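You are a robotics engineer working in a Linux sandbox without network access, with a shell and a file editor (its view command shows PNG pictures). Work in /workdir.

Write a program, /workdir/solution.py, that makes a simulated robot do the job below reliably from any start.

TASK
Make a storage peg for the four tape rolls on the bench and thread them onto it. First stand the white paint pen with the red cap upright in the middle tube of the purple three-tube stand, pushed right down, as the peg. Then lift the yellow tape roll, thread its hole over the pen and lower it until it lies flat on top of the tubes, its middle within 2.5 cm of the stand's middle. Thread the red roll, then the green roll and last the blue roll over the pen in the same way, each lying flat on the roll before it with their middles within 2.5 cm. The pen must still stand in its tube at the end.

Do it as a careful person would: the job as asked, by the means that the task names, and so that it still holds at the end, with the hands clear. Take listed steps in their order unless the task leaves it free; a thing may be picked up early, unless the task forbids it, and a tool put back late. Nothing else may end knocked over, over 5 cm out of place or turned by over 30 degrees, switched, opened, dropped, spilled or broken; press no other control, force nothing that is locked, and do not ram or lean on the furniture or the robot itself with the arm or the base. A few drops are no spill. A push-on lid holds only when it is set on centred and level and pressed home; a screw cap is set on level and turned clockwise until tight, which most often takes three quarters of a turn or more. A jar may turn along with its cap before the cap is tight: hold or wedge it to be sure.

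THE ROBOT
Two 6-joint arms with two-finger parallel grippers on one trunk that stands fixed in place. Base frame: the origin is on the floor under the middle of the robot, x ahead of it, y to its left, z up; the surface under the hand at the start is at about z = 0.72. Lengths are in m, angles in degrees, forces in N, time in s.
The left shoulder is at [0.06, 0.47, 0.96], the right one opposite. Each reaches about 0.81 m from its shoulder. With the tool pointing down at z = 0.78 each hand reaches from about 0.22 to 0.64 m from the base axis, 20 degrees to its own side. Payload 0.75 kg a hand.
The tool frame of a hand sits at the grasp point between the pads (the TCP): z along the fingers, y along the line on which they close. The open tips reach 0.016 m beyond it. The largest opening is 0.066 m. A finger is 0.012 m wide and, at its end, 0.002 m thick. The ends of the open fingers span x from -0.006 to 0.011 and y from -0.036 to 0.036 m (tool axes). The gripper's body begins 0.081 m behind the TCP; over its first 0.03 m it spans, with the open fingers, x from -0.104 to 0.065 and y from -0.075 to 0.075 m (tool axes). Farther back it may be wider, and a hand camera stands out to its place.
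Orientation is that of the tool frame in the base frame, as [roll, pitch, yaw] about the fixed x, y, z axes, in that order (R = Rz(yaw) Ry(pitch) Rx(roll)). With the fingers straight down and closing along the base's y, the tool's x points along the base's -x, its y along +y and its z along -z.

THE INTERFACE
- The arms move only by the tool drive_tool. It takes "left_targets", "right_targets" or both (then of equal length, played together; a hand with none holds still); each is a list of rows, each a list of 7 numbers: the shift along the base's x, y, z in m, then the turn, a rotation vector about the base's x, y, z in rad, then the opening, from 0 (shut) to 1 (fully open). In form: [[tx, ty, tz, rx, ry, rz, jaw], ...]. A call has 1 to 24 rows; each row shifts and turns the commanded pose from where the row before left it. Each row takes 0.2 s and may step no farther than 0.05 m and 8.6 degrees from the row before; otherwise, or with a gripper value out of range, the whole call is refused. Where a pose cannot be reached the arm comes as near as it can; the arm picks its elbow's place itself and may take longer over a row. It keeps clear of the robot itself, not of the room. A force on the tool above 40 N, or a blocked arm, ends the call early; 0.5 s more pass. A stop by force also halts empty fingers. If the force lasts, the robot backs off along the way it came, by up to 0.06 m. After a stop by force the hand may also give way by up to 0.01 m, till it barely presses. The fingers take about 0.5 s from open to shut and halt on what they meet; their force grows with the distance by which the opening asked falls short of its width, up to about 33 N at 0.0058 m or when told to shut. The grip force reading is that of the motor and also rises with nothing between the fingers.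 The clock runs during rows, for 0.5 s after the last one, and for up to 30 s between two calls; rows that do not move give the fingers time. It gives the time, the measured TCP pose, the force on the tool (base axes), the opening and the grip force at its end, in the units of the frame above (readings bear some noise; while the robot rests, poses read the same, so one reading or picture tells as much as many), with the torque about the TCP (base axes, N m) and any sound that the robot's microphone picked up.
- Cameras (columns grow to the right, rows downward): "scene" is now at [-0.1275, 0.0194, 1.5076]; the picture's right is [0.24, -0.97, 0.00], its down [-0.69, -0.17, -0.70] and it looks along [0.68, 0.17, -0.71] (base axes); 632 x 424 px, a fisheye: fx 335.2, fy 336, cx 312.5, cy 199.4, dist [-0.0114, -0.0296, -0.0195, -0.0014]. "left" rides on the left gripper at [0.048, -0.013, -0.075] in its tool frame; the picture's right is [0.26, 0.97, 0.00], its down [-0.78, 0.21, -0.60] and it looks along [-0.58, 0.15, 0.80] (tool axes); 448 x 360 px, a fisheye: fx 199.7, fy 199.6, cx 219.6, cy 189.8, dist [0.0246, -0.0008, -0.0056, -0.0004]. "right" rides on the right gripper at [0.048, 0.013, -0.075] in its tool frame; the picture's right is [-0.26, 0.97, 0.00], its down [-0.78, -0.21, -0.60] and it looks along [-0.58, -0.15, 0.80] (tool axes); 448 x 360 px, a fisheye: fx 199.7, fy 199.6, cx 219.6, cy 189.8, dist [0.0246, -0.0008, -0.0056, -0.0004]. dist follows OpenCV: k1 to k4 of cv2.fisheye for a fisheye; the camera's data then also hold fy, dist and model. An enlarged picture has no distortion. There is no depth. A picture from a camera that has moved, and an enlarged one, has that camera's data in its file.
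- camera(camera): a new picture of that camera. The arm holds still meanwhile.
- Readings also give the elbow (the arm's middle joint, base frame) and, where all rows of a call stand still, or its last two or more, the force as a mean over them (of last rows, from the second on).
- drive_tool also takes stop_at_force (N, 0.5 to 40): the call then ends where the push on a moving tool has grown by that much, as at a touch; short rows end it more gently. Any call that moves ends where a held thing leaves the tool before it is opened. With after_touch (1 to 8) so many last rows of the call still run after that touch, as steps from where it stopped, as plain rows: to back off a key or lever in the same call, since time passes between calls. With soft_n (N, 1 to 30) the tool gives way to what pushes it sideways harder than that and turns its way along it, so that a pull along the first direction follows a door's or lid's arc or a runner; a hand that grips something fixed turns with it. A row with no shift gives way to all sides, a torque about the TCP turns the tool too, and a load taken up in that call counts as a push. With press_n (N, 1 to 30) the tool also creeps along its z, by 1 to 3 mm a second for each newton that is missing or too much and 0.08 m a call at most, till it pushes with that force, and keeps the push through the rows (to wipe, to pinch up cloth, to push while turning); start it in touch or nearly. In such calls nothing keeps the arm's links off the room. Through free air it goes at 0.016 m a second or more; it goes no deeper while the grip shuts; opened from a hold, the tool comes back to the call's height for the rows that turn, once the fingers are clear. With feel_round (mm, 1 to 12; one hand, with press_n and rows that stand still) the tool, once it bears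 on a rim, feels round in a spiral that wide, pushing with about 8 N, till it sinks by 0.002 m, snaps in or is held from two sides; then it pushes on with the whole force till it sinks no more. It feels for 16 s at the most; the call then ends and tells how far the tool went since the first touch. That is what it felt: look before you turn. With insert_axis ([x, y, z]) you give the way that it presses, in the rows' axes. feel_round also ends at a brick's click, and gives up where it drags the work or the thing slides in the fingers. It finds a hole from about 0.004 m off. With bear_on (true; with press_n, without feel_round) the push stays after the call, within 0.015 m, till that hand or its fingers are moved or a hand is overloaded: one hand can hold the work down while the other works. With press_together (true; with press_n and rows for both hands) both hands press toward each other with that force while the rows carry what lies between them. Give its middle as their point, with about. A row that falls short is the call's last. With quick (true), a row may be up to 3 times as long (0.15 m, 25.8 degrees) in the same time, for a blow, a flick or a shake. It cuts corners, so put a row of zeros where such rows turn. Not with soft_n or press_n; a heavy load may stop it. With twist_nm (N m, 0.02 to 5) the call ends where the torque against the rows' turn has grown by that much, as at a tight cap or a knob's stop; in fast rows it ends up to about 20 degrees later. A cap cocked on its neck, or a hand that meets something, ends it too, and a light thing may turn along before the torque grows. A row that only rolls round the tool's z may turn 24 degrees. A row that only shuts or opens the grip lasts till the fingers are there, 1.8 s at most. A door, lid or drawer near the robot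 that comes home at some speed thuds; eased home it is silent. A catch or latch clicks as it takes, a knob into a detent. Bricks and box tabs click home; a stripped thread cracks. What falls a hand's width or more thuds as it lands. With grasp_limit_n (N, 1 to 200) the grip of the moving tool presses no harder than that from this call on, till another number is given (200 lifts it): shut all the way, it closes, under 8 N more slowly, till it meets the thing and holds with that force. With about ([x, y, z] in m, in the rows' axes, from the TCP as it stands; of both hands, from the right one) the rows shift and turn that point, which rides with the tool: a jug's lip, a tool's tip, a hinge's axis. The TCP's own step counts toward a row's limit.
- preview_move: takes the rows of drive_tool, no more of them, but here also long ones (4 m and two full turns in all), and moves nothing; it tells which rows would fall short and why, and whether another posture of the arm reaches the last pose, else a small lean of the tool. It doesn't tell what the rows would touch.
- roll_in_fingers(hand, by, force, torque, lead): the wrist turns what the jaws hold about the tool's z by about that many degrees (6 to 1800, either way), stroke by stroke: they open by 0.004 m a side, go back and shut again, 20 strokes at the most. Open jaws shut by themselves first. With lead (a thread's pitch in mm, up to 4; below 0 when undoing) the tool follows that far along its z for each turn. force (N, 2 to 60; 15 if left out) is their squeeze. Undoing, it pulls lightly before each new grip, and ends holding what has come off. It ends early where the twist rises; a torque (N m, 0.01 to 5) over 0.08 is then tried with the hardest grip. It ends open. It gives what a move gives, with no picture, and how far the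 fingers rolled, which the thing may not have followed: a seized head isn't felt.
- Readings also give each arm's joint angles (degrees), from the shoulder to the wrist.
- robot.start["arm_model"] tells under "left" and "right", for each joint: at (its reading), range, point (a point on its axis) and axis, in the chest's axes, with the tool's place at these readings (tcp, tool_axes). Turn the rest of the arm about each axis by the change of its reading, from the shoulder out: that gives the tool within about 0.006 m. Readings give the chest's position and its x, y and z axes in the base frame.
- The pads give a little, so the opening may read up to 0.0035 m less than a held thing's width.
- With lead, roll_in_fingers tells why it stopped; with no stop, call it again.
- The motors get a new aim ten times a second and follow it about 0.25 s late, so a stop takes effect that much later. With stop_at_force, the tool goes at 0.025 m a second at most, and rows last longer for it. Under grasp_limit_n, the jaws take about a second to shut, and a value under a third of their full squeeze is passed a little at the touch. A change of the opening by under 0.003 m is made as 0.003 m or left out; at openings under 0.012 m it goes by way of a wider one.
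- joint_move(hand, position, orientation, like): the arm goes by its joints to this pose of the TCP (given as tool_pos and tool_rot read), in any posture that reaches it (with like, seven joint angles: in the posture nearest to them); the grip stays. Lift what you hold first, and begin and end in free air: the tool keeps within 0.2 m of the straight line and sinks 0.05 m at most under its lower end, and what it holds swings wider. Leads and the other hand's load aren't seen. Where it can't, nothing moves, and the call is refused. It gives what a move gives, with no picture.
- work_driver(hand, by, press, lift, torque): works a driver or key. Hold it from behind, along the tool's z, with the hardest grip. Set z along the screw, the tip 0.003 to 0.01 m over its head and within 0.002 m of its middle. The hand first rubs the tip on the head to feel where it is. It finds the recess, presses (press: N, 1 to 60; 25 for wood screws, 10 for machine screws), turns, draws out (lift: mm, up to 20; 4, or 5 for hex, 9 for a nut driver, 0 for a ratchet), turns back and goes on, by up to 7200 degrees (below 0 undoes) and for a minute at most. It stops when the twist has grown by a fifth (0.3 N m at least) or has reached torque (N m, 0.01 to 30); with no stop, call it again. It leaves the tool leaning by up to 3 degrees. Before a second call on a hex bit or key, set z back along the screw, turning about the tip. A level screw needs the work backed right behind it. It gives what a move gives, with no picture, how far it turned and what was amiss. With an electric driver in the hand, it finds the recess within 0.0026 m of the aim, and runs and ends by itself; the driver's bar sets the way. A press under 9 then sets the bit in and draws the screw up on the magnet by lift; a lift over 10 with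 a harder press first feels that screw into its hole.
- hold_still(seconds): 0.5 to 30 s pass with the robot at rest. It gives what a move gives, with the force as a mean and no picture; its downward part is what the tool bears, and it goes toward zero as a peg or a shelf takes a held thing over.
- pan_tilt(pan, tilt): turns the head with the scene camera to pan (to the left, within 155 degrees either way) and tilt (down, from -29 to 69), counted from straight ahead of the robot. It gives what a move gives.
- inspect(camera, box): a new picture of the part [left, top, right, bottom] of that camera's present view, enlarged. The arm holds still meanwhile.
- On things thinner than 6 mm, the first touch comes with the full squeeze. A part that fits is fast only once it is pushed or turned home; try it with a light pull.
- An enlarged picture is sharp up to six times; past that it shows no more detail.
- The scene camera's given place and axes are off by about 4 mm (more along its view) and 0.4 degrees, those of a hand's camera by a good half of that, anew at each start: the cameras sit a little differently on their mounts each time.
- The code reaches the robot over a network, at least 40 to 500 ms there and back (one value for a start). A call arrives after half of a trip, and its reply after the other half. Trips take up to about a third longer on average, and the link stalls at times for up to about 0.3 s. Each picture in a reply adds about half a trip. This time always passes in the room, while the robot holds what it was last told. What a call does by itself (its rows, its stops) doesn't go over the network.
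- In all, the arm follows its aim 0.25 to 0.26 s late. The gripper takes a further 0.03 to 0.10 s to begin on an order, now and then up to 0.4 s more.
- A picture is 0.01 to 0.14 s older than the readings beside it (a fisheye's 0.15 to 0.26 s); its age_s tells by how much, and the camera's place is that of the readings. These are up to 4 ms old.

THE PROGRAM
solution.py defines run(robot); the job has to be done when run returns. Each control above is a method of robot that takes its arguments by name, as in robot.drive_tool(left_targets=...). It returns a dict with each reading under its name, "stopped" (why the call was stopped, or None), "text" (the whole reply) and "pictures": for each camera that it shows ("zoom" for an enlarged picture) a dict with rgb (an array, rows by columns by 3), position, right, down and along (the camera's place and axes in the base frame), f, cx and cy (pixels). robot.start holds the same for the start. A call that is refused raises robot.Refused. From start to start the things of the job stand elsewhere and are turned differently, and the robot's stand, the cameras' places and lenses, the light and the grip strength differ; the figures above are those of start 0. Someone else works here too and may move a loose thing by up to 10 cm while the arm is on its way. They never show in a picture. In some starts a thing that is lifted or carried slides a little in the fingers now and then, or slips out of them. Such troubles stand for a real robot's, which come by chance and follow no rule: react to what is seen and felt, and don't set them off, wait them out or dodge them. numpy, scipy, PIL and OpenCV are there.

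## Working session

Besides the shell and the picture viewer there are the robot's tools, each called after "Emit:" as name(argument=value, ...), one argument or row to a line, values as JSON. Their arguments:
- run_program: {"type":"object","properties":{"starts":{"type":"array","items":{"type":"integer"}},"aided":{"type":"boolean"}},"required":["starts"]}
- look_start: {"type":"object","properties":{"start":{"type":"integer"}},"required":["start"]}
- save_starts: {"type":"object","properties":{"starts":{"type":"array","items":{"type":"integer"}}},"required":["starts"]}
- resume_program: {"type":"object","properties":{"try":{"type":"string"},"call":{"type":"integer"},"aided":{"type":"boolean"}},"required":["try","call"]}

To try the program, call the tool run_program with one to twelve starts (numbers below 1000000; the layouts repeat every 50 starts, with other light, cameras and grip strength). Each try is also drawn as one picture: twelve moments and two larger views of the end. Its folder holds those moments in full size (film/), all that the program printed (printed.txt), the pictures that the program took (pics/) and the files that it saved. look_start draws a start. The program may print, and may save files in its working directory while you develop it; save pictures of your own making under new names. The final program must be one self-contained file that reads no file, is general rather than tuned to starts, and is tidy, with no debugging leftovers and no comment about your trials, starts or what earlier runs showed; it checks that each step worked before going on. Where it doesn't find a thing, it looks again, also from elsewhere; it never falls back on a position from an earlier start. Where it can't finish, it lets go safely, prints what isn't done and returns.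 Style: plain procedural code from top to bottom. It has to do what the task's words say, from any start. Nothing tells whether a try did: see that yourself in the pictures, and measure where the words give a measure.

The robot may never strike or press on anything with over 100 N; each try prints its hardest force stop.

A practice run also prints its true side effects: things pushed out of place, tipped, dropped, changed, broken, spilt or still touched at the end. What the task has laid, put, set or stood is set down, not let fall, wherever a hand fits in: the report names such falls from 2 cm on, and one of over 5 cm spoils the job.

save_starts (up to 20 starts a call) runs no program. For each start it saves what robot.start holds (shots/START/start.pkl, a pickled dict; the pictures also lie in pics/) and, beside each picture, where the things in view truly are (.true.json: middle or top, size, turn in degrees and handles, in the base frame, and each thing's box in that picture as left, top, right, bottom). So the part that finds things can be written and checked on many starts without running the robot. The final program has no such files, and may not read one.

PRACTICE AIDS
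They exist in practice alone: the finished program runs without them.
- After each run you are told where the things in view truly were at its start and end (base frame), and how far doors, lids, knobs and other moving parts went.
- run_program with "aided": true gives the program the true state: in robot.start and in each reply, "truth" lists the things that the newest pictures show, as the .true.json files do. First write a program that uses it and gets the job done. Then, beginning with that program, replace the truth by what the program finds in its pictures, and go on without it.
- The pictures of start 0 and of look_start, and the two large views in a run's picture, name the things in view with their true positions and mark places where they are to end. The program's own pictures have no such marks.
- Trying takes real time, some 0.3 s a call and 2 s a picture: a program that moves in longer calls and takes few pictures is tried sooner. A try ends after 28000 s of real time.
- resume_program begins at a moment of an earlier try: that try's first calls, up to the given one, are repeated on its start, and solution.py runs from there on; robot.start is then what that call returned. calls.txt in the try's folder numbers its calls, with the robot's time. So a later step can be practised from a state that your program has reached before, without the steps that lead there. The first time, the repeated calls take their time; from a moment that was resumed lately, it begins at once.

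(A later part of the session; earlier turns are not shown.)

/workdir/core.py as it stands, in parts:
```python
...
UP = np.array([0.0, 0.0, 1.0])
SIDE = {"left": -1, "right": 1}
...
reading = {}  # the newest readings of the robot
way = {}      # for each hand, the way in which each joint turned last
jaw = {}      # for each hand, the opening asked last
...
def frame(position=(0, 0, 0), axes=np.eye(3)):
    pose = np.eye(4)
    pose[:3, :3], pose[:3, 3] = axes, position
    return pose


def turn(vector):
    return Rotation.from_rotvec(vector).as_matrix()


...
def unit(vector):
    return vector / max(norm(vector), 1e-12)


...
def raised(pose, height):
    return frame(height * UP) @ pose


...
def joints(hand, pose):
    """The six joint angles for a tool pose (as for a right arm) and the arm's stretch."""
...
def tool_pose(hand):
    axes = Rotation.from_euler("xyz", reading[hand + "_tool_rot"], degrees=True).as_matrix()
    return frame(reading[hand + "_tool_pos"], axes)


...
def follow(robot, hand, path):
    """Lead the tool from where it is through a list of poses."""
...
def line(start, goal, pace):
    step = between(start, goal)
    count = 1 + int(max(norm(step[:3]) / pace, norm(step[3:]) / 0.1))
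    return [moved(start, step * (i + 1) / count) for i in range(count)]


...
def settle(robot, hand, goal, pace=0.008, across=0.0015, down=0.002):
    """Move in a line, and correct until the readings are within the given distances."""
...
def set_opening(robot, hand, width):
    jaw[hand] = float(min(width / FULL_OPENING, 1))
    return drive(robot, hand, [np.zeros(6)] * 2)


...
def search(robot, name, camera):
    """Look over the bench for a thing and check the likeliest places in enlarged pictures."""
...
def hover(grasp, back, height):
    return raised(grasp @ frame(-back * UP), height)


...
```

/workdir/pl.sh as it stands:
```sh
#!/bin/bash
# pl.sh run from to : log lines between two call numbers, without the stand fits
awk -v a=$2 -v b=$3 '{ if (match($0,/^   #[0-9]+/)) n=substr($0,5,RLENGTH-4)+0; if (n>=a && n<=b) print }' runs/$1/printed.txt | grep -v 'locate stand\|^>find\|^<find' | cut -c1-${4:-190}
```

```bash
cd /workdir; cat > t23.py <<'EOF'
import re,glob,numpy as np,sys
rows=[]
for d in sorted(sum([glob.glob(f'runs/{r}_start*') for r in sys.argv[1:]],[])):
    L=open(d+'/printed.txt').read().split('\n')
    for i,l in enumerate(L):
        if l.startswith(">bring [") and 'pen' not in l:
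            name=l.split("'")[1]
            w0=float(re.search(r' w([\d.]+)',L[i-2]).group(1)); Fz=re.search(r'F\[(.*?)\]',L[i-2]).group(1)
            g=[x for x in L[:i] if x.startswith('GRIP')][-1]
            loc=[x for x in L[:i] if 'locate '+name in x][-1]
            zr=float(re.search(r'\[ *([-\d.]+) +([-\d.]+) +([-\d.]+) *\] ax',loc).group(3))
            zt=1000*float(re.search(r'p\[(.*?)\]',L[i-2]).group(1).split(',')[2])
            ax=re.search(r'ax\[(.*?)\]',loc).group(1).split()[:2]
            w1=None;tilt=None;dg=None
            for x in L[i+1:]:
                if x.startswith('>lower') or x.startswith('<bring'): 
                    if x.startswith('<bring'): break
                if w1 is None and x.startswith('>lower'): w1=wl
                if x.startswith('   #'): wl=float(re.search(r' w([\d.]+)',x).group(1))
                if x.startswith('MEASURE'):
                    tilt=np.linalg.norm(np.array(re.search(r'ax \[(.*?)\]',x).group(1).split(),float)); break
            rows.append((name=='blue',w0,f"{d[5:]} {name} w0 {w0*1000:.1f} w1 {(w1 or 0)*1000:.1f} dz {zt-zr:.1f} tilt {tilt and round(tilt,1)} lean {g.split('z [')[1][:4]} ax {ax}",tilt))
for r in sorted(rows):
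    if r[3] is None or r[3]>9 or r[1]>0.0105: print(r[2])
t=np.array([r[3] for r in rows if r[3] is not None]); print(len(rows),np.percentile(t,[10,50,75,90,97]))
print(np.percentile([r[1] for r in rows if not r[0]],[5,25,50,75,95]),np.percentile([r[1] for r in rows if r[0]],[5,25,50,75,95]))
EOF
python3 t23.py 022 025 027 028; ./pl.sh 028_start81 84 114 180
```

```text
022_start29 green w0 6.1 w1 5.4 dz 8.2 tilt 14.0 lean 0.71 ax ['-0.4', '0.6']
022_start3 red w0 6.1 w1 6.1 dz 10.2 tilt 10.0 lean 0.71 ax ['-4.9', '-3.']
025_start67 red w0 6.4 w1 5.4 dz 6.7 tilt 11.5 lean 0.71 ax ['0.', '-3.4']
022_start1 green w0 6.6 w1 5.5 dz 8.8 tilt 15.2 lean 0.71 ax ['-0.8', '1.9']
022_start39 red w0 6.9 w1 5.7 dz 13.2 tilt 10.5 lean 0.71 ax ['-2.', '-1.9']
027_start76 yellow w0 9.2 w1 5.6 dz 10.8 tilt 15.5 lean 0.71 ax ['0.8', '-2.1']
028_start82 red w0 10.6 w1 10.6 dz 11.8 tilt 5.2 lean 0.71 ax ['-1.3', '-1.8']
025_start64 green w0 10.7 w1 10.7 dz 9.8 tilt 7.7 lean 0.71 ax ['0.8', '-4.8']
025_start64 yellow w0 10.7 w1 10.7 dz 8.6 tilt 7.9 lean 0.64 ax ['-1.6', '-4.3']
027_start64 green w0 10.7 w1 10.7 dz 12.0 tilt 11.2 lean 0.71 ax ['0.8', '-5.']
027_start64 yellow w0 10.7 w1 10.4 dz 8.8 tilt 11.1 lean 0.64 ax ['-1.7', '-4.3']
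027_start76 red w0 10.7 w1 10.4 dz 7.0 tilt 3.7 lean 0.71 ax ['1.2', '-0.8']
028_start75 red w0 10.7 w1 10.7 dz 13.2 tilt 1.0 lean 0.71 ax ['1.5', '1.4']
027_start72 green w0 10.8 w1 10.6 dz 8.3 tilt 2.9 lean 0.71 ax ['-0.2', '-1.5']
027_start72 yellow w0 10.8 w1 0.0 dz 8.3 tilt None lean 0.71 ax ['-0.1', '-1.4']
028_start78 red w0 10.9 w1 10.5 dz 8.3 tilt 1.9 lean 0.71 ax ['2.2', '2.']
028_start80 red w0 10.9 w1 10.8 dz 8.2 tilt 2.0 lean 0.71 ax ['1.5', '0.6']
027_start64 red w0 11.1 w1 11.1 dz 11.0 tilt 1.6 lean 0.71 ax ['0.3', '0.6']
027_start71 yellow w0 11.1 w1 11.1 dz 10.6 tilt 5.3 lean 0.71 ax ['-1.4', '0.5']
027_start76 green w0 11.1 w1 10.4 dz 11.1 tilt 5.7 lean 0.71 ax ['1.3', '-1.7']
022_start29 red w0 11.2 w1 10.9 dz 3.6 tilt 1.0 lean 0.71 ax ['2.1', '-1.5']
028_start83 yellow w0 11.2 w1 11.2 dz 6.4 tilt 2.5 lean 0.71 ax ['-0.', '-0.2']
025_start58 yellow w0 11.3 w1 11.0 dz 9.0 tilt 2.2 lean 0.71 ax ['0.4', '2.']
025_start64 red w0 11.5 w1 11.1 dz 11.1 tilt 1.8 lean 0.71 ax ['0.4', '0.5']
022_start33 yellow w0 11.6 w1 11.2 dz 10.7 tilt 0.7 lean 0.71 ax ['-0.', '-0.3']
025_start68 green w0 11.6 w1 11.6 dz 10.9 tilt 1.6 lean 0.71 ax ['0.2', '-0.8']
027_start70 green w0 11.6 w1 11.3 dz 3.8 tilt 6.1 lean 0.71 ax ['0.5', '4.8']
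028_start70 green w0 11.6 w1 5.8 dz 6.2 tilt 19.1 lean 0.71 ax ['0.6', '5.4']
028_start79 red w0 11.6 w1 11.4 dz 10.0 tilt 3.1 lean 0.71 ax ['2.', '-1.3']
022_start20 green w0 11.8 w1 11.8 dz 8.6 tilt 7.9 lean 0.77 ax ['1.', '5.7']
022_start39 blue w0 11.1 w1 10.9 dz 14.1 tilt 9.3 lean 0.77 ax ['2.3', '-1.3']
130 [ 1.10323332  3.12569992  5.09901951  7.96800532 11.89905054]
[0.006285 0.0076   0.0092   0.0105   0.0116  ] [0.0056   0.0058   0.0059   0.007475 0.009945]
   #85 t125.4 l n2 p[0.3628, 0.1565, 0.7775] q[60, 30, 0, 124, -100, 32, 143] F[-4.5, 8.8, 6.3] w0.034
   #86 t127.0 l n4 p[0.3727, 0.1532, 0.756] q[59, 34, 0, 122, -106, 33, 149] F[-5.5, 6.9, 7.2] w0.034
   #87 t128.9 l n5 p[0.3733, 0.1528, 0.7439] q[59, 37, 0, 121, -109, 33, 152] F[-4.7, 6.7, 7.8] w0.034 press
   #88 t130.8 l n5 p[0.3747, 0.1522, 0.7413] q[59, 38, 0, 121, -110, 34, 153] F[-8.0, 8.8, 12.4] w0.0342 press
   #89 t132.7 l n5 p[0.3749, 0.152, 0.7413] q[59, 38, 0, 121, -110, 34, 153] F[-7.6, 7.8, 12.1] w0.0342 press
   #90 t133.8 l n1 p[0.3748, 0.1528, 0.7413] q[59, 38, 0, 121, -109, 34, 152] F[5.2, -7.5, -4.2] w0.034
   #91 t135.3 l n2 p[0.3736, 0.1531, 0.7414] q[59, 37, 0, 121, -109, 34, 152] F[3.6, -7.0, 0.0] w0.0063
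<pick_up True
>bring ['yellow', 'left'] call 91
   #92 t140.9 l n24 p[0.5019, 0.0467, 0.9206] q[50, 33, 0, 80, -39, 34, 56] F[-11.5, 12.8, 1.1] w0.0063
>lower ['yellow', 'left'] call 92
   #93 t144.1 r n11 p[0.4579, -0.0995, 0.944] q[34, 20, 0, 98, 49, 34, -70] F[-11.2, -8.0, 1.5] w0.0655
MEASURE [94, 95] yellow sup 0.66 off [ -8.5 -10.4 137.5] ax [-1.9 -0.4] dguess [-9.4 -9.5  2.9] tilt 2 ERR [-0.5 -0.4  0.5]
   #96 t147.1 l n4 p[0.5122, 0.0582, 0.9022] q[48, 34, 0, 81, -36, 32, 54] F[0.4, -2.9, 4.4] w0.0061
MEASURE [97, 98] yellow sup 0.60 off [  1.4   1.6 117.8] ax [-0.2 -0.1] dguess [-0.  -0.3 -0.9] tilt 0 ERR [ 1.4 -1.4  0.8]
   #99 t152.6 l n16 p[0.5121, 0.0609, 0.7925] q[48, 45, 0, 84, -56, 22, 77] F[-10.4, 10.9, 6.6] w0.0061
   #100 t153.7 l n1 p[0.5136, 0.06, 0.7921] q[48, 45, 0, 83, -56, 22, 76] F[-10.4, 10.1, 6.1] w0.0061
MEASURE [101, 102] yellow sup 0.67 off [-0.6  2.7  7.1] ax [0.5 0.4] dguess [-1.4 -0.7 -2.9] tilt 1 ERR [-0.6 -0.3  0.1]
   #103 t156.3 l n2 p[0.5174, 0.0584, 0.7855] q[48, 47, 0, 82, -58, 22, 78] F[-10.0, 11.2, 7.0] w0.0061
MEASURE [104, 105] yellow sup 0.68 off [ 3.   1.2 -0.1] ax [-0.1  0.1] dguess [-1.6  0.1  1.6] tilt 0 ERR [-0.   0.2 -0.1]
<lower True
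   #106 t159.2 l n2 p[0.5183, 0.0583, 0.7858] q[48, 47, 0, 82, -59, 22, 79] F[-7.6, 9.4, 5.0] w0.0171
   #107 t161.7 l n8 p[0.5079, 0.0616, 0.8345] q[48, 40, 0, 84, -48, 25, 68] F[11.6, -11.7, -8.3] w0.0171
<bring True
   #108 t166.4 l n19 p[0.3326, 0.4749, 0.9954] q[-5, -21, 0, 125, 5, 67, -21] F[12.3, 0.1, 1.6] w0.0171
>check ['yellow', 'right'] call 108
   #111 t170.8 r n11 p[0.3295, -0.4797, 0.9869] q[-5, -21, 0, 126, 4, 66, -22] F[10.2, -0.5, 1.5] w0.0655
MEASURE [109, 110] yellow sup 0.90 off [ 2.9  0.5 -0.1] ax [ 0.2 -0. ] dguess [ 2.9  0.5 -0.1] tilt 0 ERR [-0.1 -0.5 -0.1]
MEASURE [109, 110] cap sup 1.00 off [1.6 2.8 0.4] ax [-2.7 -9.2] dguess [0.4 1.9 1.5] TRUE [-1. -7. 62.] tilt 10 ERR [-2.9 -8.8 51.8]
<check [np.True_, True]
<put_in_place None
>put_in_place ['red'] call 111
 [115] locate red sup 1.00 [ 382.3 -156.4  725.4] ax[ 0.1 -0.2 57.3] d[-0.4 -0.9 -4.6  0.2  0.2 -2.4]
GRIP red right z [0.71, 0.0, -0.71] x [-0.71, 0.0, -0.71] heading -20 cost 2.6
>pick_up ['red', 'right', np.int64(-20)] call 115
```

```bash
cd /workdir; cat > exp_rel.py <<'EOF'

def run(robot):
    reading.update(robot.start)
    for hand in SIDE: way[hand], jaw[hand] = np.zeros(6), 1.0
    hand='left'; jaw[hand]=0
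    reading.update(robot.hold_still(seconds=0.5))
    t=tool_pose(hand)
    way[hand]=np.sign(joints(hand,raised(t,-0.01))[0]-joints(hand,t)[0])
    def show(tag):
        r=robot.inspect(camera='right',box=[120,60,330,260])
        r=robot.inspect(camera='scene',box=[260,130,380,240])
        p=[(x['centre'],x['tilt']) for x in r['truth'] if x['name'] in('paint pen','paint pen cap') and abs(x['centre'][1])<0.4]
        print(tag,reading['left_tool_pos'],reading['left_tool_rot'],reading['left_gripper_width'],p)
    show('start')
    set_opening(robot,hand,0.017); show('open')
    path=line(tool_pose(hand),hover(tool_pose(hand),0.015,0.045),0.008)
    for i in range(0,len(path),2):
        follow(robot,hand,path[i:i+2]); show(f'step{i}')
EOF
cat core.py exp_rel.py > solution.py; tail -5 runs/028_start81/calls.txt; sed -n 100,108p runs/028_start81/calls.txt | cut -c1-150
```

```text
222 351.4 s drive_tool
223 355.3 s drive_tool
224 355.7 s inspect
225 356.4 s inspect
226 359.5 s drive_tool
100 153.7 s drive_tool
101 154.1 s inspect
102 154.7 s inspect
103 156.3 s drive_tool
104 156.7 s inspect
105 157.4 s inspect
106 159.2 s drive_tool
107 161.7 s drive_tool
108 166.4 s drive_tool
```

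Emit:
resume_program(
  try="028_start81",
  call=105,
  aided=true,
)

```text
start 81: the program ran to its end; ended at 173 s after 18 calls; force stops 0; side effects: none; picture: runs/029_start81/film.png
truly, at the start (base frame, m): paint pen middle [0.309, -0.02, 0.728], turned -90.0 degrees; paint pen stand middle well top [0.486, 0.01, 0.728], turned 90.0 degrees; tape roll middle [0.37, 0.17, 0.73], turned 0.0 degrees; assembly bench top [0.66, -0.05, 0.72], turned 0.0 degrees; tape roll middle [0.379, -0.158, 0.73], turned 96.0 degrees; tape roll middle [0.474, 0.346, 0.73], turned 88.0 degrees; masking tape middle [0.468, -0.271, 0.726], turned -89.0 degrees; ball bearing middle [0.555, -0.185, 0.723], turned -92.0 degrees; idler wheel middle [0.562, -0.1, 0.729], turned -88.0 degrees; paint pen cap middle [0.255, -0.02, 0.728], turned -90.0 degrees; paint pen stand middle [0.486, 0.01, 0.744], turned 90.0 degrees; ball bearing middle [0.595, -0.2, 0.723], turned -88.0 degrees; badge back middle [0.562, -0.3, 0.723], turned -88.0 degrees; ball bearing middle [0.63, -0.18, 0.723], turned -95.0 degrees; idler wheel middle [0.63, -0.08, 0.729], turned -95.0 degrees; badge back middle [0.63, -0.29, 0.723], turned -95.0 degrees
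truly, at the end (base frame, m): paint pen middle [0.486, 0.003, 0.79], turned 170.0 degrees; paint pen stand middle well top [0.486, 0.01, 0.728], turned 90.0 degrees; tape roll middle [0.489, 0.011, 0.778], turned -6.0 degrees; assembly bench top [0.66, -0.05, 0.72], turned 0.0 degrees; tape roll middle [0.379, -0.158, 0.73], turned 96.0 degrees; tape roll middle [0.474, 0.346, 0.73], turned 88.0 degrees; masking tape middle [0.468, -0.271, 0.726], turned -89.0 degrees; paint pen cap middle [0.485, -0.006, 0.843], turned 170.0 degrees; paint pen stand middle [0.486, 0.01, 0.744], turned 90.0 degrees; printed mount middle [0.56, 0.115, 0.729], turned -88.0 degrees; brass insert middle [0.59, 0.025, 0.726], turned -88.0 degrees; brass insert middle [0.625, 0.04, 0.726], turned -95.0 degrees; printed mount middle [0.62, 0.12, 0.729], turned -95.0 degrees; insert press power switch middle [0.67, 0.072, 0.752], turned to -0.0 degrees (shut 0.0, open 24.0); idler wheel middle [0.562, -0.1, 0.729], turned -88.0 degrees; idler wheel middle [0.63, -0.08, 0.729], turned -95.0 degrees
truly, parts that move: insert press power switch turns from 0 (shut) to 24 (open) degrees: -0 at the start, -0 to -0 on the way, -0 at the end
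start [0.5179, 0.058, 0.7858] [-179.2, 42.7, 160.9] 0.0061 [([0.488, 0.011, 0.789], 0), ([0.488, 0.011, 0.843], 0)]
open [0.5188, 0.0583, 0.7861] [-179.5, 42.9, 160.6] 0.0171 [([0.486, 0.003, 0.79], 10), ([0.485, -0.006, 0.843], 10)]
step0 [0.5152, 0.0616, 0.7926] [-179.9, 42.0, 161.0] 0.0171 [([0.486, 0.003, 0.79], 10), ([0.485, -0.006, 0.843], 10)]
step2 [0.5141, 0.0602, 0.8127] [-179.6, 42.7, 160.2] 0.0171 [([0.486, 0.003, 0.79], 10), ([0.485, -0.006, 0.843], 10)]
step4 [0.5122, 0.0599, 0.829] [-179.3, 43.2, 160.8] 0.0171 [([0.486, 0.003, 0.79], 10), ([0.485, -0.006, 0.843], 10)]
step6 [0.5094, 0.062, 0.8417] [-179.9, 42.7, 160.5] 0.0171 [([0.486, 0.003, 0.79], 10), ([0.485, -0.006, 0.843], 10)]
```

```bash
cd /workdir; python3 - <<'EOF'
s=open('exp_rel.py').read()
s=s.replace("    set_opening(robot,hand,0.017); show('open')\n","    for w in (0.007,0.0105,0.014,0.0175,0.021):\n        set_opening(robot,hand,w); show(f'open{w}')\n")
s=s.replace("range(0,len(path),2)","[0]").replace("path[i:i+2]","path")
open('exp_rel.py','w').write(s)
EOF
cat core.py exp_rel.py > solution.py
```

```text
(no output)
```

Emit:
resume_program(
  try="028_start81",
  call=105,
  aided=true,
)

```text
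start 81: the program ran to its end; ended at 177 s after 21 calls; force stops 0; side effects: none; picture: runs/030_start81/film.png
truly, at the start (base frame, m): paint pen middle [0.309, -0.02, 0.728], turned -90.0 degrees; paint pen stand middle well top [0.486, 0.01, 0.728], turned 90.0 degrees; tape roll middle [0.37, 0.17, 0.73], turned 0.0 degrees; assembly bench top [0.66, -0.05, 0.72], turned 0.0 degrees; tape roll middle [0.379, -0.158, 0.73], turned 96.0 degrees; tape roll middle [0.474, 0.346, 0.73], turned 88.0 degrees; masking tape middle [0.468, -0.271, 0.726], turned -89.0 degrees; ball bearing middle [0.555, -0.185, 0.723], turned -92.0 degrees; idler wheel middle [0.562, -0.1, 0.729], turned -88.0 degrees; paint pen cap middle [0.255, -0.02, 0.728], turned -90.0 degrees; paint pen stand middle [0.486, 0.01, 0.744], turned 90.0 degrees; ball bearing middle [0.595, -0.2, 0.723], turned -88.0 degrees; badge back middle [0.562, -0.3, 0.723], turned -88.0 degrees; ball bearing middle [0.63, -0.18, 0.723], turned -95.0 degrees; idler wheel middle [0.63, -0.08, 0.729], turned -95.0 degrees; badge back middle [0.63, -0.29, 0.723], turned -95.0 degrees
truly, at the end (base frame, m): paint pen middle [0.485, 0.004, 0.79], turned 169.0 degrees; paint pen stand middle well top [0.486, 0.01, 0.728], turned 90.0 degrees; tape roll middle [0.49, 0.011, 0.778], turned -5.0 degrees; assembly bench top [0.66, -0.05, 0.72], turned 0.0 degrees; tape roll middle [0.379, -0.158, 0.73], turned 96.0 degrees; tape roll middle [0.474, 0.346, 0.73], turned 88.0 degrees; masking tape middle [0.468, -0.271, 0.726], turned -89.0 degrees; paint pen cap middle [0.484, -0.003, 0.843], turned 169.0 degrees; paint pen stand middle [0.486, 0.01, 0.744], turned 90.0 degrees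; printed mount middle [0.56, 0.115, 0.729], turned -88.0 degrees; brass insert middle [0.59, 0.025, 0.726], turned -88.0 degrees; brass insert middle [0.625, 0.04, 0.726], turned -95.0 degrees; printed mount middle [0.62, 0.12, 0.729], turned -95.0 degrees; insert press power switch middle [0.67, 0.072, 0.752], turned to -0.0 degrees (shut 0.0, open 24.0); idler wheel middle [0.562, -0.1, 0.729], turned -88.0 degrees; idler wheel middle [0.63, -0.08, 0.729], turned -95.0 degrees
truly, parts that move: insert press power switch turns from 0 (shut) to 24 (open) degrees: -0 at the start, -0 to -0 on the way, -0 at the end
start [0.518, 0.0582, 0.7856] [-179.2, 42.7, 160.9] 0.0061 [([0.488, 0.011, 0.789], 0), ([0.488, 0.011, 0.843], 0)]
open0.007 [0.5188, 0.0584, 0.786] [-179.4, 42.8, 160.8] 0.007 [([0.485, 0.004, 0.79], 8), ([0.484, -0.003, 0.843], 8)]
open0.0105 [0.5187, 0.0582, 0.7857] [-179.0, 42.7, 161.2] 0.0101 [([0.485, 0.004, 0.79], 8), ([0.484, -0.003, 0.843], 8)]
open0.014 [0.5194, 0.0584, 0.7863] [-179.3, 42.9, 161.1] 0.0141 [([0.485, 0.004, 0.79], 8), ([0.484, -0.003, 0.843], 8)]
open0.0175 [0.5193, 0.0582, 0.786] [-179.3, 42.9, 161.0] 0.0171 [([0.485, 0.004, 0.79], 8), ([0.484, -0.003, 0.843], 8)]
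open0.021 [0.5184, 0.0584, 0.785] [-179.5, 42.7, 160.7] 0.0211 [([0.485, 0.004, 0.79], 8), ([0.484, -0.003, 0.843], 8)]
step0 [0.5085, 0.0631, 0.8335] [-179.9, 42.2, 161.0] 0.0211 [([0.485, 0.004, 0.79], 8), ([0.484, -0.003, 0.843], 8)]
```

```bash
cd /workdir; sed -i 's/for w in (0.007,0.0105,0.014,0.0175,0.021)/for w in (0.0105,0.014,0.0175,0.021,0.0245)/' exp_rel.py; cat core.py exp_rel.py > solution.py
```

```text
(no output)
```

Emit:
resume_program(
  try="028_start81",
  call=105,
  aided=true,
)

```text
start 81: the program ran to its end; ended at 176 s after 21 calls; force stops 0; side effects: none; picture: runs/031_start81/film.png
truly, at the start (base frame, m): paint pen middle [0.309, -0.02, 0.728], turned -90.0 degrees; paint pen stand middle well top [0.486, 0.01, 0.728], turned 90.0 degrees; tape roll middle [0.37, 0.17, 0.73], turned 0.0 degrees; assembly bench top [0.66, -0.05, 0.72], turned 0.0 degrees; tape roll middle [0.379, -0.158, 0.73], turned 96.0 degrees; tape roll middle [0.474, 0.346, 0.73], turned 88.0 degrees; masking tape middle [0.468, -0.271, 0.726], turned -89.0 degrees; ball bearing middle [0.555, -0.185, 0.723], turned -92.0 degrees; idler wheel middle [0.562, -0.1, 0.729], turned -88.0 degrees; paint pen cap middle [0.255, -0.02, 0.728], turned -90.0 degrees; paint pen stand middle [0.486, 0.01, 0.744], turned 90.0 degrees; ball bearing middle [0.595, -0.2, 0.723], turned -88.0 degrees; badge back middle [0.562, -0.3, 0.723], turned -88.0 degrees; ball bearing middle [0.63, -0.18, 0.723], turned -95.0 degrees; idler wheel middle [0.63, -0.08, 0.729], turned -95.0 degrees; badge back middle [0.63, -0.29, 0.723], turned -95.0 degrees
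truly, at the end (base frame, m): paint pen middle [0.484, 0.004, 0.79], turned 169.0 degrees; paint pen stand middle well top [0.486, 0.01, 0.728], turned 90.0 degrees; tape roll middle [0.49, 0.01, 0.778], turned -6.0 degrees; assembly bench top [0.66, -0.05, 0.72], turned 0.0 degrees; tape roll middle [0.379, -0.158, 0.73], turned 96.0 degrees; tape roll middle [0.474, 0.346, 0.73], turned 88.0 degrees; masking tape middle [0.468, -0.271, 0.726], turned -89.0 degrees; paint pen cap middle [0.481, -0.003, 0.843], turned 169.0 degrees; paint pen stand middle [0.486, 0.01, 0.744], turned 90.0 degrees; printed mount middle [0.56, 0.115, 0.729], turned -88.0 degrees; brass insert middle [0.59, 0.025, 0.726], turned -88.0 degrees; brass insert middle [0.625, 0.04, 0.726], turned -95.0 degrees; printed mount middle [0.62, 0.12, 0.729], turned -95.0 degrees; insert press power switch middle [0.67, 0.072, 0.752], turned to -0.0 degrees (shut 0.0, open 24.0); idler wheel middle [0.562, -0.1, 0.729], turned -88.0 degrees; idler wheel middle [0.63, -0.08, 0.729], turned -95.0 degrees
truly, parts that move: insert press power switch turns from 0 (shut) to 24 (open) degrees: -0 at the start, -0 to -0 on the way, -0 at the end
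start [0.518, 0.0582, 0.7856] [-179.2, 42.7, 160.9] 0.0061 [([0.488, 0.011, 0.789], 0), ([0.488, 0.011, 0.843], 0)]
open0.0105 [0.5188, 0.0583, 0.7861] [-179.5, 42.9, 160.6] 0.0101 [([0.484, 0.004, 0.79], 8), ([0.481, -0.003, 0.843], 8)]
open0.014 [0.5189, 0.0582, 0.7859] [-179.4, 42.9, 160.8] 0.0141 [([0.484, 0.004, 0.79], 8), ([0.481, -0.003, 0.843], 8)]
open0.0175 [0.5185, 0.0582, 0.7855] [-179.1, 42.7, 161.2] 0.0171 [([0.484, 0.004, 0.79], 8), ([0.481, -0.003, 0.843], 8)]
open0.021 [0.5196, 0.0583, 0.7858] [-179.3, 43.0, 161.0] 0.0211 [([0.484, 0.004, 0.79], 8), ([0.481, -0.003, 0.843], 8)]
open0.0245 [0.5189, 0.0584, 0.7854] [-179.5, 42.6, 160.9] 0.0241 [([0.484, 0.004, 0.79], 8), ([0.481, -0.003, 0.843], 8)]
step0 [0.5086, 0.0631, 0.8339] [-179.9, 42.0, 160.8] 0.0241 [([0.484, 0.004, 0.79], 8), ([0.481, -0.003, 0.843], 8)]
```

```bash
cd /workdir; ls runs/031_start81/pics | head -40; cat mont.py | head -20
```

```text
130_zoom.json
130_zoom.png
132_zoom.json
132_zoom.png
133_zoom.json
133_zoom.png
135_zoom.json
135_zoom.png
136_zoom.json
136_zoom.png
138_zoom.json
138_zoom.png
139_zoom.json
139_zoom.png
142_zoom.json
142_zoom.png
143_zoom.json
143_zoom.png
145_zoom.json
145_zoom.png
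146_zoom.json
146_zoom.png
148_zoom.json
148_zoom.png
149_zoom.json
149_zoom.png
151_zoom.json
151_zoom.png
153_zoom.json
153_zoom.png
import sys,cv2,numpy as np
def mont(files,out='m.png',cols=3,size=448):
    ims=[]
    for f in files:
        im=cv2.imread(f) if isinstance(f,str) else f
        s=size/max(im.shape[:2]); im=cv2.resize(im,None,fx=s,fy=s,interpolation=cv2.INTER_CUBIC if s>1 else cv2.INTER_AREA)
        if isinstance(f,str): cv2.putText(im,f.split('/')[-1][:-4],(3,14),0,0.5,(255,0,255),1)
        ims.append(im)
    H=max(i.shape[0] for i in ims); W=max(i.shape[1] for i in ims)
    ims=[cv2.copyMakeBorder(i,0,H-i.shape[0],0,W-i.shape[1],0) for i in ims]
    while len(ims)%cols: ims.append(np.zeros_like(ims[0]))
    cv2.imwrite(out,np.vstack([np.hstack(ims[i:i+cols]) for i in range(0,len(ims),cols)]))
if __name__=='__main__':
    mont(sys.argv[3:],cols=int(sys.argv[1]),size=int(sys.argv[2]))
```

```bash
cd /workdir; P=runs/031_start81/pics; python3 mont.py 2 700 $P/130_zoom.png $P/132_zoom.png $P/145_zoom.png $P/146_zoom.png
```

```text
(no output)
```

View /workdir/m.png

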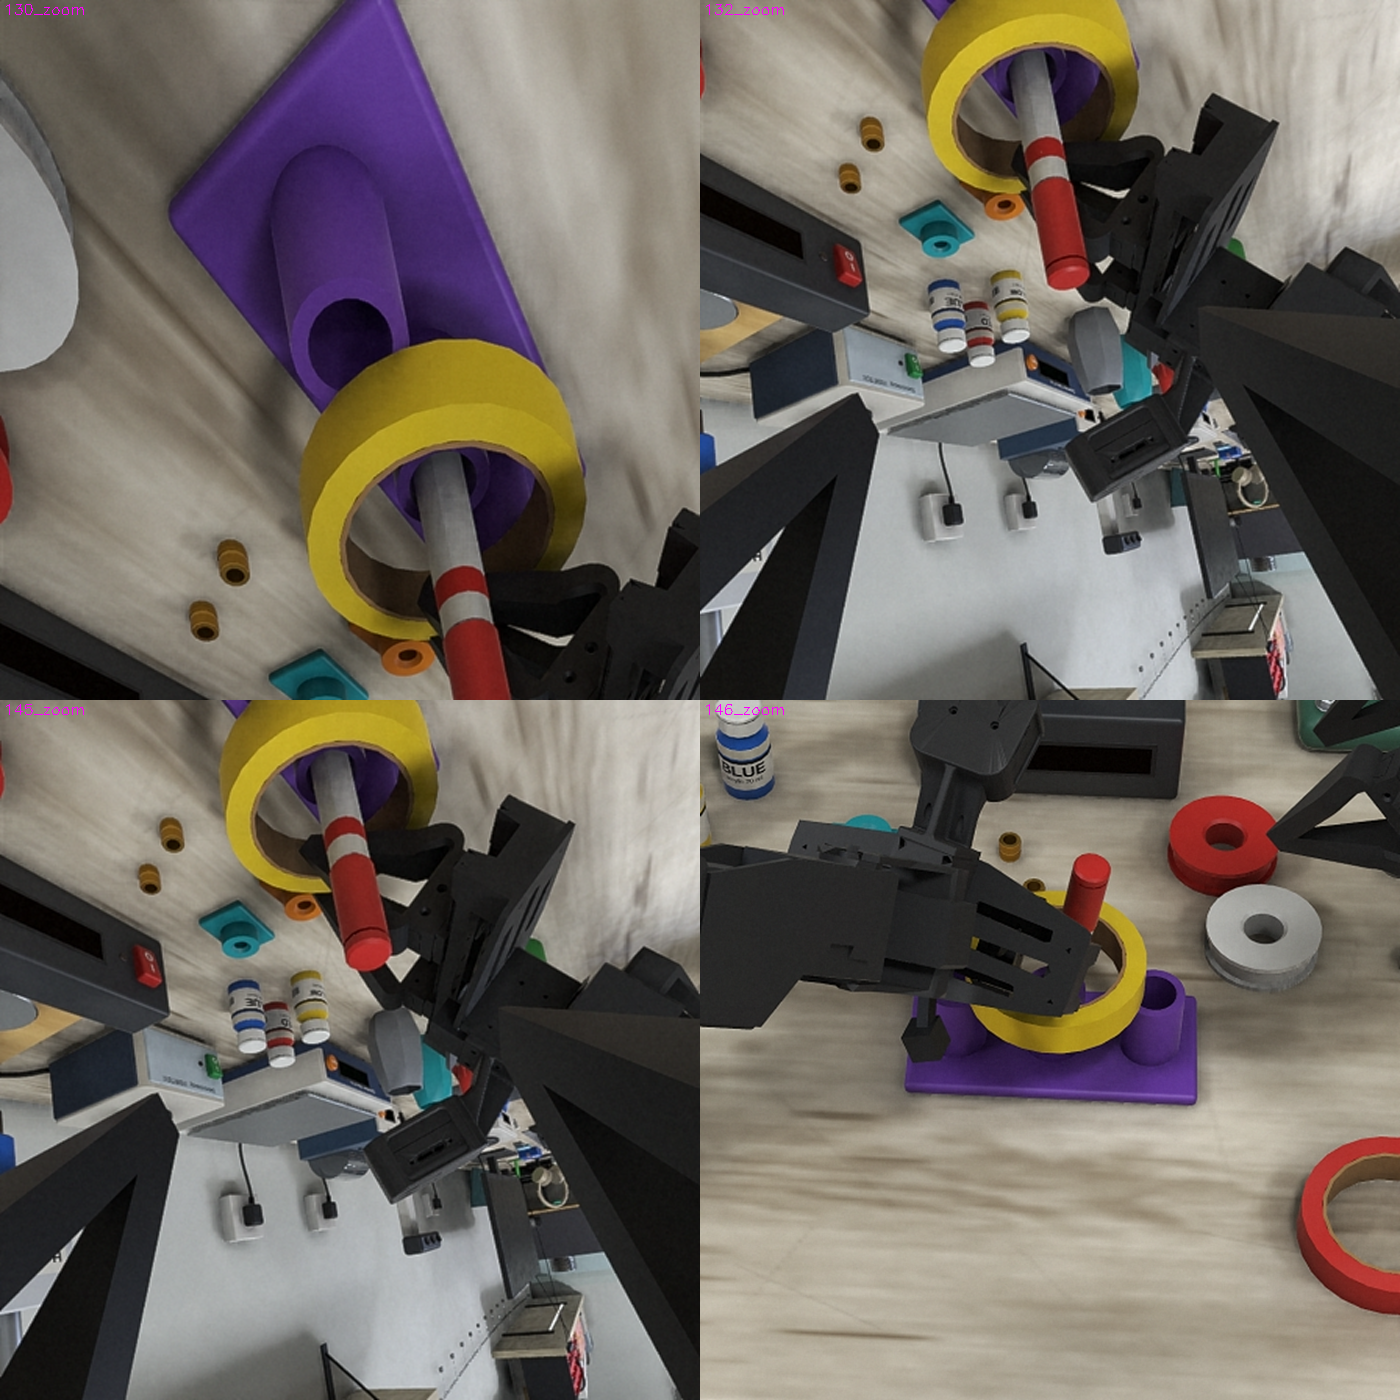

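```bash
cd /workdir; cat > exp_rel.py <<'EOF'

def run(robot):
    reading.update(robot.start)
    for hand in SIDE: way[hand], jaw[hand] = np.zeros(6), 1.0
    hand='left'; jaw[hand]=0
    reading.update(robot.hold_still(seconds=0.5))
    t=tool_pose(hand)
    way[hand]=np.sign(joints(hand,raised(t,-0.01))[0]-joints(hand,t)[0])
    def show(tag):
        r=robot.inspect(camera='right',box=[120,20,300,170])
        p=[(x['centre'],x['tilt']) for x in r['truth'] if x['name'] in('paint pen cap','tape roll') and norm(np.array(x['centre'][:2])-[0.486,0.01])<0.04]
        print(tag,reading['left_tool_pos'],reading['left_tool_rot'],reading['left_gripper_width'],p)
        return p
    radial=unit(t[:3,1]*[1,1,0]); radial*=np.sign(radial[1])
    fwd=np.cross(radial,UP)
    g=frame(OUT*radial-BACK*fwd)@t
    settle(robot,hand,raised(g,0.016),0.004)
    g=g@frame(axes=turn([0,-np.radians(DELTA),0]))
    settle(robot,hand,raised(g,0.016),0.004)
    settle(robot,hand,raised(g,0.006),0.004,0.001)
    print('radial',radial,'lean',np.degrees(np.arccos(-tool_pose(hand)[2,2])))
    show('start')
    for w in np.arange(0.0105,0.045,0.0035):
        set_opening(robot,hand,w); p=show(f'open{w:.4f}')
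        if any(c[2]>0.83 and tl>0 for c,tl in p): break
EOF
(cat core.py; echo 'OUT,BACK,DELTA=0.006,0,0'; cat exp_rel.py) > solution.py
```

```text
(no output)
```

Emit:
resume_program(
  try="028_start81",
  call=105,
  aided=true,
)

```text
start 81: the program ran to its end; ended at 179 s after 19 calls; force stops 0; side effects: paint pen red/cap is still touched; picture: runs/032_start81/film.png
truly, at the start (base frame, m): paint pen middle [0.309, -0.02, 0.728], turned -90.0 degrees; paint pen stand middle well top [0.486, 0.01, 0.728], turned 90.0 degrees; tape roll middle [0.37, 0.17, 0.73], turned 0.0 degrees; assembly bench top [0.66, -0.05, 0.72], turned 0.0 degrees; tape roll middle [0.379, -0.158, 0.73], turned 96.0 degrees; tape roll middle [0.474, 0.346, 0.73], turned 88.0 degrees; masking tape middle [0.468, -0.271, 0.726], turned -89.0 degrees; ball bearing middle [0.555, -0.185, 0.723], turned -92.0 degrees; idler wheel middle [0.562, -0.1, 0.729], turned -88.0 degrees; paint pen cap middle [0.255, -0.02, 0.728], turned -90.0 degrees; paint pen stand middle [0.486, 0.01, 0.744], turned 90.0 degrees; ball bearing middle [0.595, -0.2, 0.723], turned -88.0 degrees; badge back middle [0.562, -0.3, 0.723], turned -88.0 degrees; ball bearing middle [0.63, -0.18, 0.723], turned -95.0 degrees; idler wheel middle [0.63, -0.08, 0.729], turned -95.0 degrees; badge back middle [0.63, -0.29, 0.723], turned -95.0 degrees
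truly, at the end (base frame, m): paint pen middle [0.487, 0.01, 0.79], turned 168.0 degrees; paint pen stand middle well top [0.486, 0.01, 0.728], turned 90.0 degrees; tape roll middle [0.494, 0.016, 0.778], turned -6.0 degrees; assembly bench top [0.66, -0.05, 0.72], turned 0.0 degrees; tape roll middle [0.379, -0.158, 0.73], turned 96.0 degrees; tape roll middle [0.474, 0.346, 0.73], turned 88.0 degrees; masking tape middle [0.468, -0.271, 0.726], turned -89.0 degrees; paint pen cap middle [0.487, 0.01, 0.843], turned 168.0 degrees; paint pen stand middle [0.486, 0.01, 0.744], turned 90.0 degrees; brass insert middle [0.59, 0.025, 0.726], turned -88.0 degrees; printed mount middle [0.56, 0.115, 0.729], turned -88.0 degrees; brass insert middle [0.625, 0.04, 0.726], turned -95.0 degrees; printed mount middle [0.62, 0.12, 0.729], turned -95.0 degrees; insert press power switch middle [0.67, 0.072, 0.752], turned to -0.0 degrees (shut 0.0, open 24.0); idler wheel middle [0.562, -0.1, 0.729], turned -88.0 degrees; idler wheel middle [0.63, -0.08, 0.729], turned -95.0 degrees
truly, parts that move: insert press power switch turns from 0 (shut) to 24 (open) degrees: -0 at the start, -0 to -0 on the way, -0 at the end
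radial [ 0.33615103  0.94180809 -0.        ] lean 42.80942284477991
start [0.5207, 0.0635, 0.7918] [-179.0, 42.8, 161.0] 0.0061 [([0.492, 0.016, 0.784], 1), ([0.488, 0.011, 0.843], 0)]
open0.0105 [0.5212, 0.0634, 0.792] [-179.1, 42.9, 160.9] 0.011 [([0.494, 0.016, 0.778], 0), ([0.488, 0.011, 0.843], 0)]
open0.0140 [0.521, 0.0629, 0.7921] [-178.8, 42.9, 161.0] 0.0141 [([0.494, 0.016, 0.778], 0), ([0.488, 0.011, 0.843], 0)]
open0.0175 [0.5206, 0.0629, 0.7913] [-178.9, 42.8, 160.9] 0.0181 [([0.494, 0.016, 0.778], 0), ([0.488, 0.011, 0.843], 0)]
open0.0210 [0.5204, 0.0628, 0.7907] [-178.9, 42.6, 160.9] 0.0211 [([0.494, 0.016, 0.778], 0), ([0.488, 0.011, 0.843], 0)]
open0.0245 [0.521, 0.0628, 0.7911] [-178.5, 42.9, 161.3] 0.0249 [([0.494, 0.016, 0.778], 0), ([0.487, 0.01, 0.843], 1)]
```

```bash
cd /workdir; (cat core.py; echo 'OUT,BACK,DELTA=0.006,0,7'; cat exp_rel.py) > solution.py
```

```text
(no output)
```

Emit:
resume_program(
  try="028_start81",
  call=105,
  aided=true,
)

```text
start 81: the program ran to its end; ended at 185 s after 25 calls; force stops 0; side effects: paint pen red is still touched; picture: runs/033_start81/film.png
truly, at the start (base frame, m): paint pen middle [0.309, -0.02, 0.728], turned -90.0 degrees; paint pen stand middle well top [0.486, 0.01, 0.728], turned 90.0 degrees; tape roll middle [0.37, 0.17, 0.73], turned 0.0 degrees; assembly bench top [0.66, -0.05, 0.72], turned 0.0 degrees; tape roll middle [0.379, -0.158, 0.73], turned 96.0 degrees; tape roll middle [0.474, 0.346, 0.73], turned 88.0 degrees; masking tape middle [0.468, -0.271, 0.726], turned -89.0 degrees; ball bearing middle [0.555, -0.185, 0.723], turned -92.0 degrees; idler wheel middle [0.562, -0.1, 0.729], turned -88.0 degrees; paint pen cap middle [0.255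, -0.02, 0.728], turned -90.0 degrees; paint pen stand middle [0.486, 0.01, 0.744], turned 90.0 degrees; ball bearing middle [0.595, -0.2, 0.723], turned -88.0 degrees; badge back middle [0.562, -0.3, 0.723], turned -88.0 degrees; ball bearing middle [0.63, -0.18, 0.723], turned -95.0 degrees; idler wheel middle [0.63, -0.08, 0.729], turned -95.0 degrees; badge back middle [0.63, -0.29, 0.723], turned -95.0 degrees
truly, at the end (base frame, m): paint pen middle [0.488, 0.01, 0.79], turned 168.0 degrees; paint pen stand middle well top [0.486, 0.01, 0.728], turned 90.0 degrees; tape roll middle [0.489, 0.015, 0.778], turned -9.0 degrees; assembly bench top [0.66, -0.05, 0.72], turned 0.0 degrees; tape roll middle [0.379, -0.158, 0.73], turned 96.0 degrees; tape roll middle [0.474, 0.346, 0.73], turned 88.0 degrees; masking tape middle [0.468, -0.271, 0.726], turned -89.0 degrees; paint pen cap middle [0.488, 0.009, 0.843], turned 168.0 degrees; paint pen stand middle [0.486, 0.01, 0.744], turned 90.0 degrees; printed mount middle [0.56, 0.115, 0.729], turned -88.0 degrees; brass insert middle [0.59, 0.025, 0.726], turned -88.0 degrees; brass insert middle [0.625, 0.04, 0.726], turned -95.0 degrees; printed mount middle [0.62, 0.12, 0.729], turned -95.0 degrees; insert press power switch middle [0.67, 0.072, 0.752], turned to -0.0 degrees (shut 0.0, open 24.0); idler wheel middle [0.562, -0.1, 0.729], turned -88.0 degrees; idler wheel middle [0.63, -0.08, 0.729], turned -95.0 degrees
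truly, parts that move: insert press power switch turns from 0 (shut) to 24 (open) degrees: -0 at the start, -0 to -0 on the way, -0 at the end
radial [ 0.33615103  0.94180809 -0.        ] lean 49.60475300819187
start [0.5197, 0.0639, 0.7912] [-179.2, 49.6, 160.5] 0.0061 [([0.489, 0.016, 0.782], 7), ([0.488, 0.011, 0.843], 0)]
open0.0105 [0.5208, 0.0632, 0.7919] [-179.0, 49.9, 160.6] 0.0101 [([0.489, 0.015, 0.778], 0), ([0.488, 0.011, 0.843], 0)]
open0.0140 [0.5209, 0.0633, 0.7917] [-179.0, 49.9, 160.5] 0.0141 [([0.489, 0.015, 0.778], 0), ([0.488, 0.011, 0.843], 0)]
open0.0175 [0.5205, 0.0637, 0.7908] [-179.2, 49.6, 160.4] 0.0169 [([0.489, 0.015, 0.778], 0), ([0.488, 0.011, 0.843], 0)]
open0.0210 [0.5216, 0.0628, 0.7917] [-178.9, 50.0, 160.7] 0.0211 [([0.489, 0.015, 0.778], 0), ([0.488, 0.011, 0.843], 0)]
open0.0245 [0.5216, 0.0629, 0.7914] [-178.9, 49.9, 160.6] 0.0239 [([0.489, 0.015, 0.778], 0), ([0.488, 0.011, 0.843], 0)]
open0.0280 [0.5214, 0.0635, 0.7908] [-179.0, 49.7, 160.6] 0.0279 [([0.489, 0.015, 0.778], 0), ([0.488, 0.011, 0.843], 0)]
open0.0315 [0.522, 0.0632, 0.7914] [-179.2, 50.0, 160.3] 0.031 [([0.489, 0.015, 0.778], 0), ([0.488, 0.011, 0.843], 0)]
open0.0350 [0.5216, 0.0636, 0.7905] [-179.3, 49.8, 160.3] 0.035 [([0.489, 0.015, 0.778], 0), ([0.488, 0.009, 0.843], 1)]
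```

```bash
cd /workdir; (cat core.py; echo 'OUT,BACK,DELTA=0.006,0.006,0'; cat exp_rel.py) > solution.py
```

```text
(no output)
```

Emit:
resume_program(
  try="028_start81",
  call=105,
  aided=true,
)

```text
start 81: the program ran to its end; ended at 184 s after 24 calls; force stops 0; side effects: paint pen red/cap is still touched; picture: runs/034_start81/film.png
truly, at the start (base frame, m): paint pen middle [0.309, -0.02, 0.728], turned -90.0 degrees; paint pen stand middle well top [0.486, 0.01, 0.728], turned 90.0 degrees; tape roll middle [0.37, 0.17, 0.73], turned 0.0 degrees; assembly bench top [0.66, -0.05, 0.72], turned 0.0 degrees; tape roll middle [0.379, -0.158, 0.73], turned 96.0 degrees; tape roll middle [0.474, 0.346, 0.73], turned 88.0 degrees; masking tape middle [0.468, -0.271, 0.726], turned -89.0 degrees; ball bearing middle [0.555, -0.185, 0.723], turned -92.0 degrees; idler wheel middle [0.562, -0.1, 0.729], turned -88.0 degrees; paint pen cap middle [0.255, -0.02, 0.728], turned -90.0 degrees; paint pen stand middle [0.486, 0.01, 0.744], turned 90.0 degrees; ball bearing middle [0.595, -0.2, 0.723], turned -88.0 degrees; badge back middle [0.562, -0.3, 0.723], turned -88.0 degrees; ball bearing middle [0.63, -0.18, 0.723], turned -95.0 degrees; idler wheel middle [0.63, -0.08, 0.729], turned -95.0 degrees; badge back middle [0.63, -0.29, 0.723], turned -95.0 degrees
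truly, at the end (base frame, m): paint pen middle [0.488, 0.011, 0.79], turned 168.0 degrees; paint pen stand middle well top [0.486, 0.01, 0.728], turned 90.0 degrees; tape roll middle [0.488, 0.016, 0.778], turned -6.0 degrees; assembly bench top [0.66, -0.05, 0.72], turned 0.0 degrees; tape roll middle [0.379, -0.158, 0.73], turned 96.0 degrees; tape roll middle [0.474, 0.346, 0.73], turned 88.0 degrees; masking tape middle [0.468, -0.271, 0.726], turned -89.0 degrees; paint pen cap middle [0.488, 0.01, 0.843], turned 168.0 degrees; paint pen stand middle [0.486, 0.01, 0.744], turned 90.0 degrees; brass insert middle [0.555, 0.045, 0.726], turned -92.0 degrees; printed mount middle [0.56, 0.115, 0.729], turned -88.0 degrees; brass insert middle [0.59, 0.025, 0.726], turned -88.0 degrees; brass insert middle [0.625, 0.04, 0.726], turned -95.0 degrees; printed mount middle [0.62, 0.12, 0.729], turned -95.0 degrees; insert press power switch middle [0.67, 0.072, 0.752], turned to -0.0 degrees (shut 0.0, open 24.0); idler wheel middle [0.562, -0.1, 0.729], turned -88.0 degrees
truly, parts that move: insert press power switch turns from 0 (shut) to 24 (open) degrees: -0 at the start, -0 to -0 on the way, -0 at the end
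radial [ 0.33615103  0.94180809 -0.        ] lean 42.50609456373372
start [0.5147, 0.0653, 0.7912] [-179.2, 42.5, 160.8] 0.0059 [([0.487, 0.018, 0.784], 1), ([0.488, 0.011, 0.843], 0)]
open0.0105 [0.5164, 0.0649, 0.7928] [-179.1, 43.1, 160.9] 0.0108 [([0.488, 0.016, 0.778], 0), ([0.488, 0.011, 0.843], 0)]
open0.0140 [0.5161, 0.0648, 0.7924] [-178.9, 43.0, 161.3] 0.0139 [([0.488, 0.016, 0.778], 0), ([0.488, 0.011, 0.843], 0)]
open0.0175 [0.5156, 0.0648, 0.7918] [-179.2, 42.7, 160.7] 0.0179 [([0.488, 0.016, 0.778], 0), ([0.488, 0.011, 0.843], 0)]
open0.0210 [0.5159, 0.0644, 0.792] [-179.0, 42.9, 160.8] 0.0209 [([0.488, 0.016, 0.778], 0), ([0.488, 0.011, 0.843], 0)]
open0.0245 [0.5156, 0.0644, 0.7914] [-178.8, 42.7, 161.0] 0.0249 [([0.488, 0.016, 0.778], 0), ([0.488, 0.011, 0.843], 0)]
open0.0280 [0.5165, 0.0638, 0.7919] [-178.7, 43.1, 161.1] 0.0279 [([0.488, 0.016, 0.778], 0), ([0.488, 0.011, 0.843], 0)]
open0.0315 [0.5156, 0.0643, 0.7912] [-178.8, 42.7, 161.0] 0.0319 [([0.488, 0.016, 0.778], 0), ([0.488, 0.01, 0.843], 1)]
```

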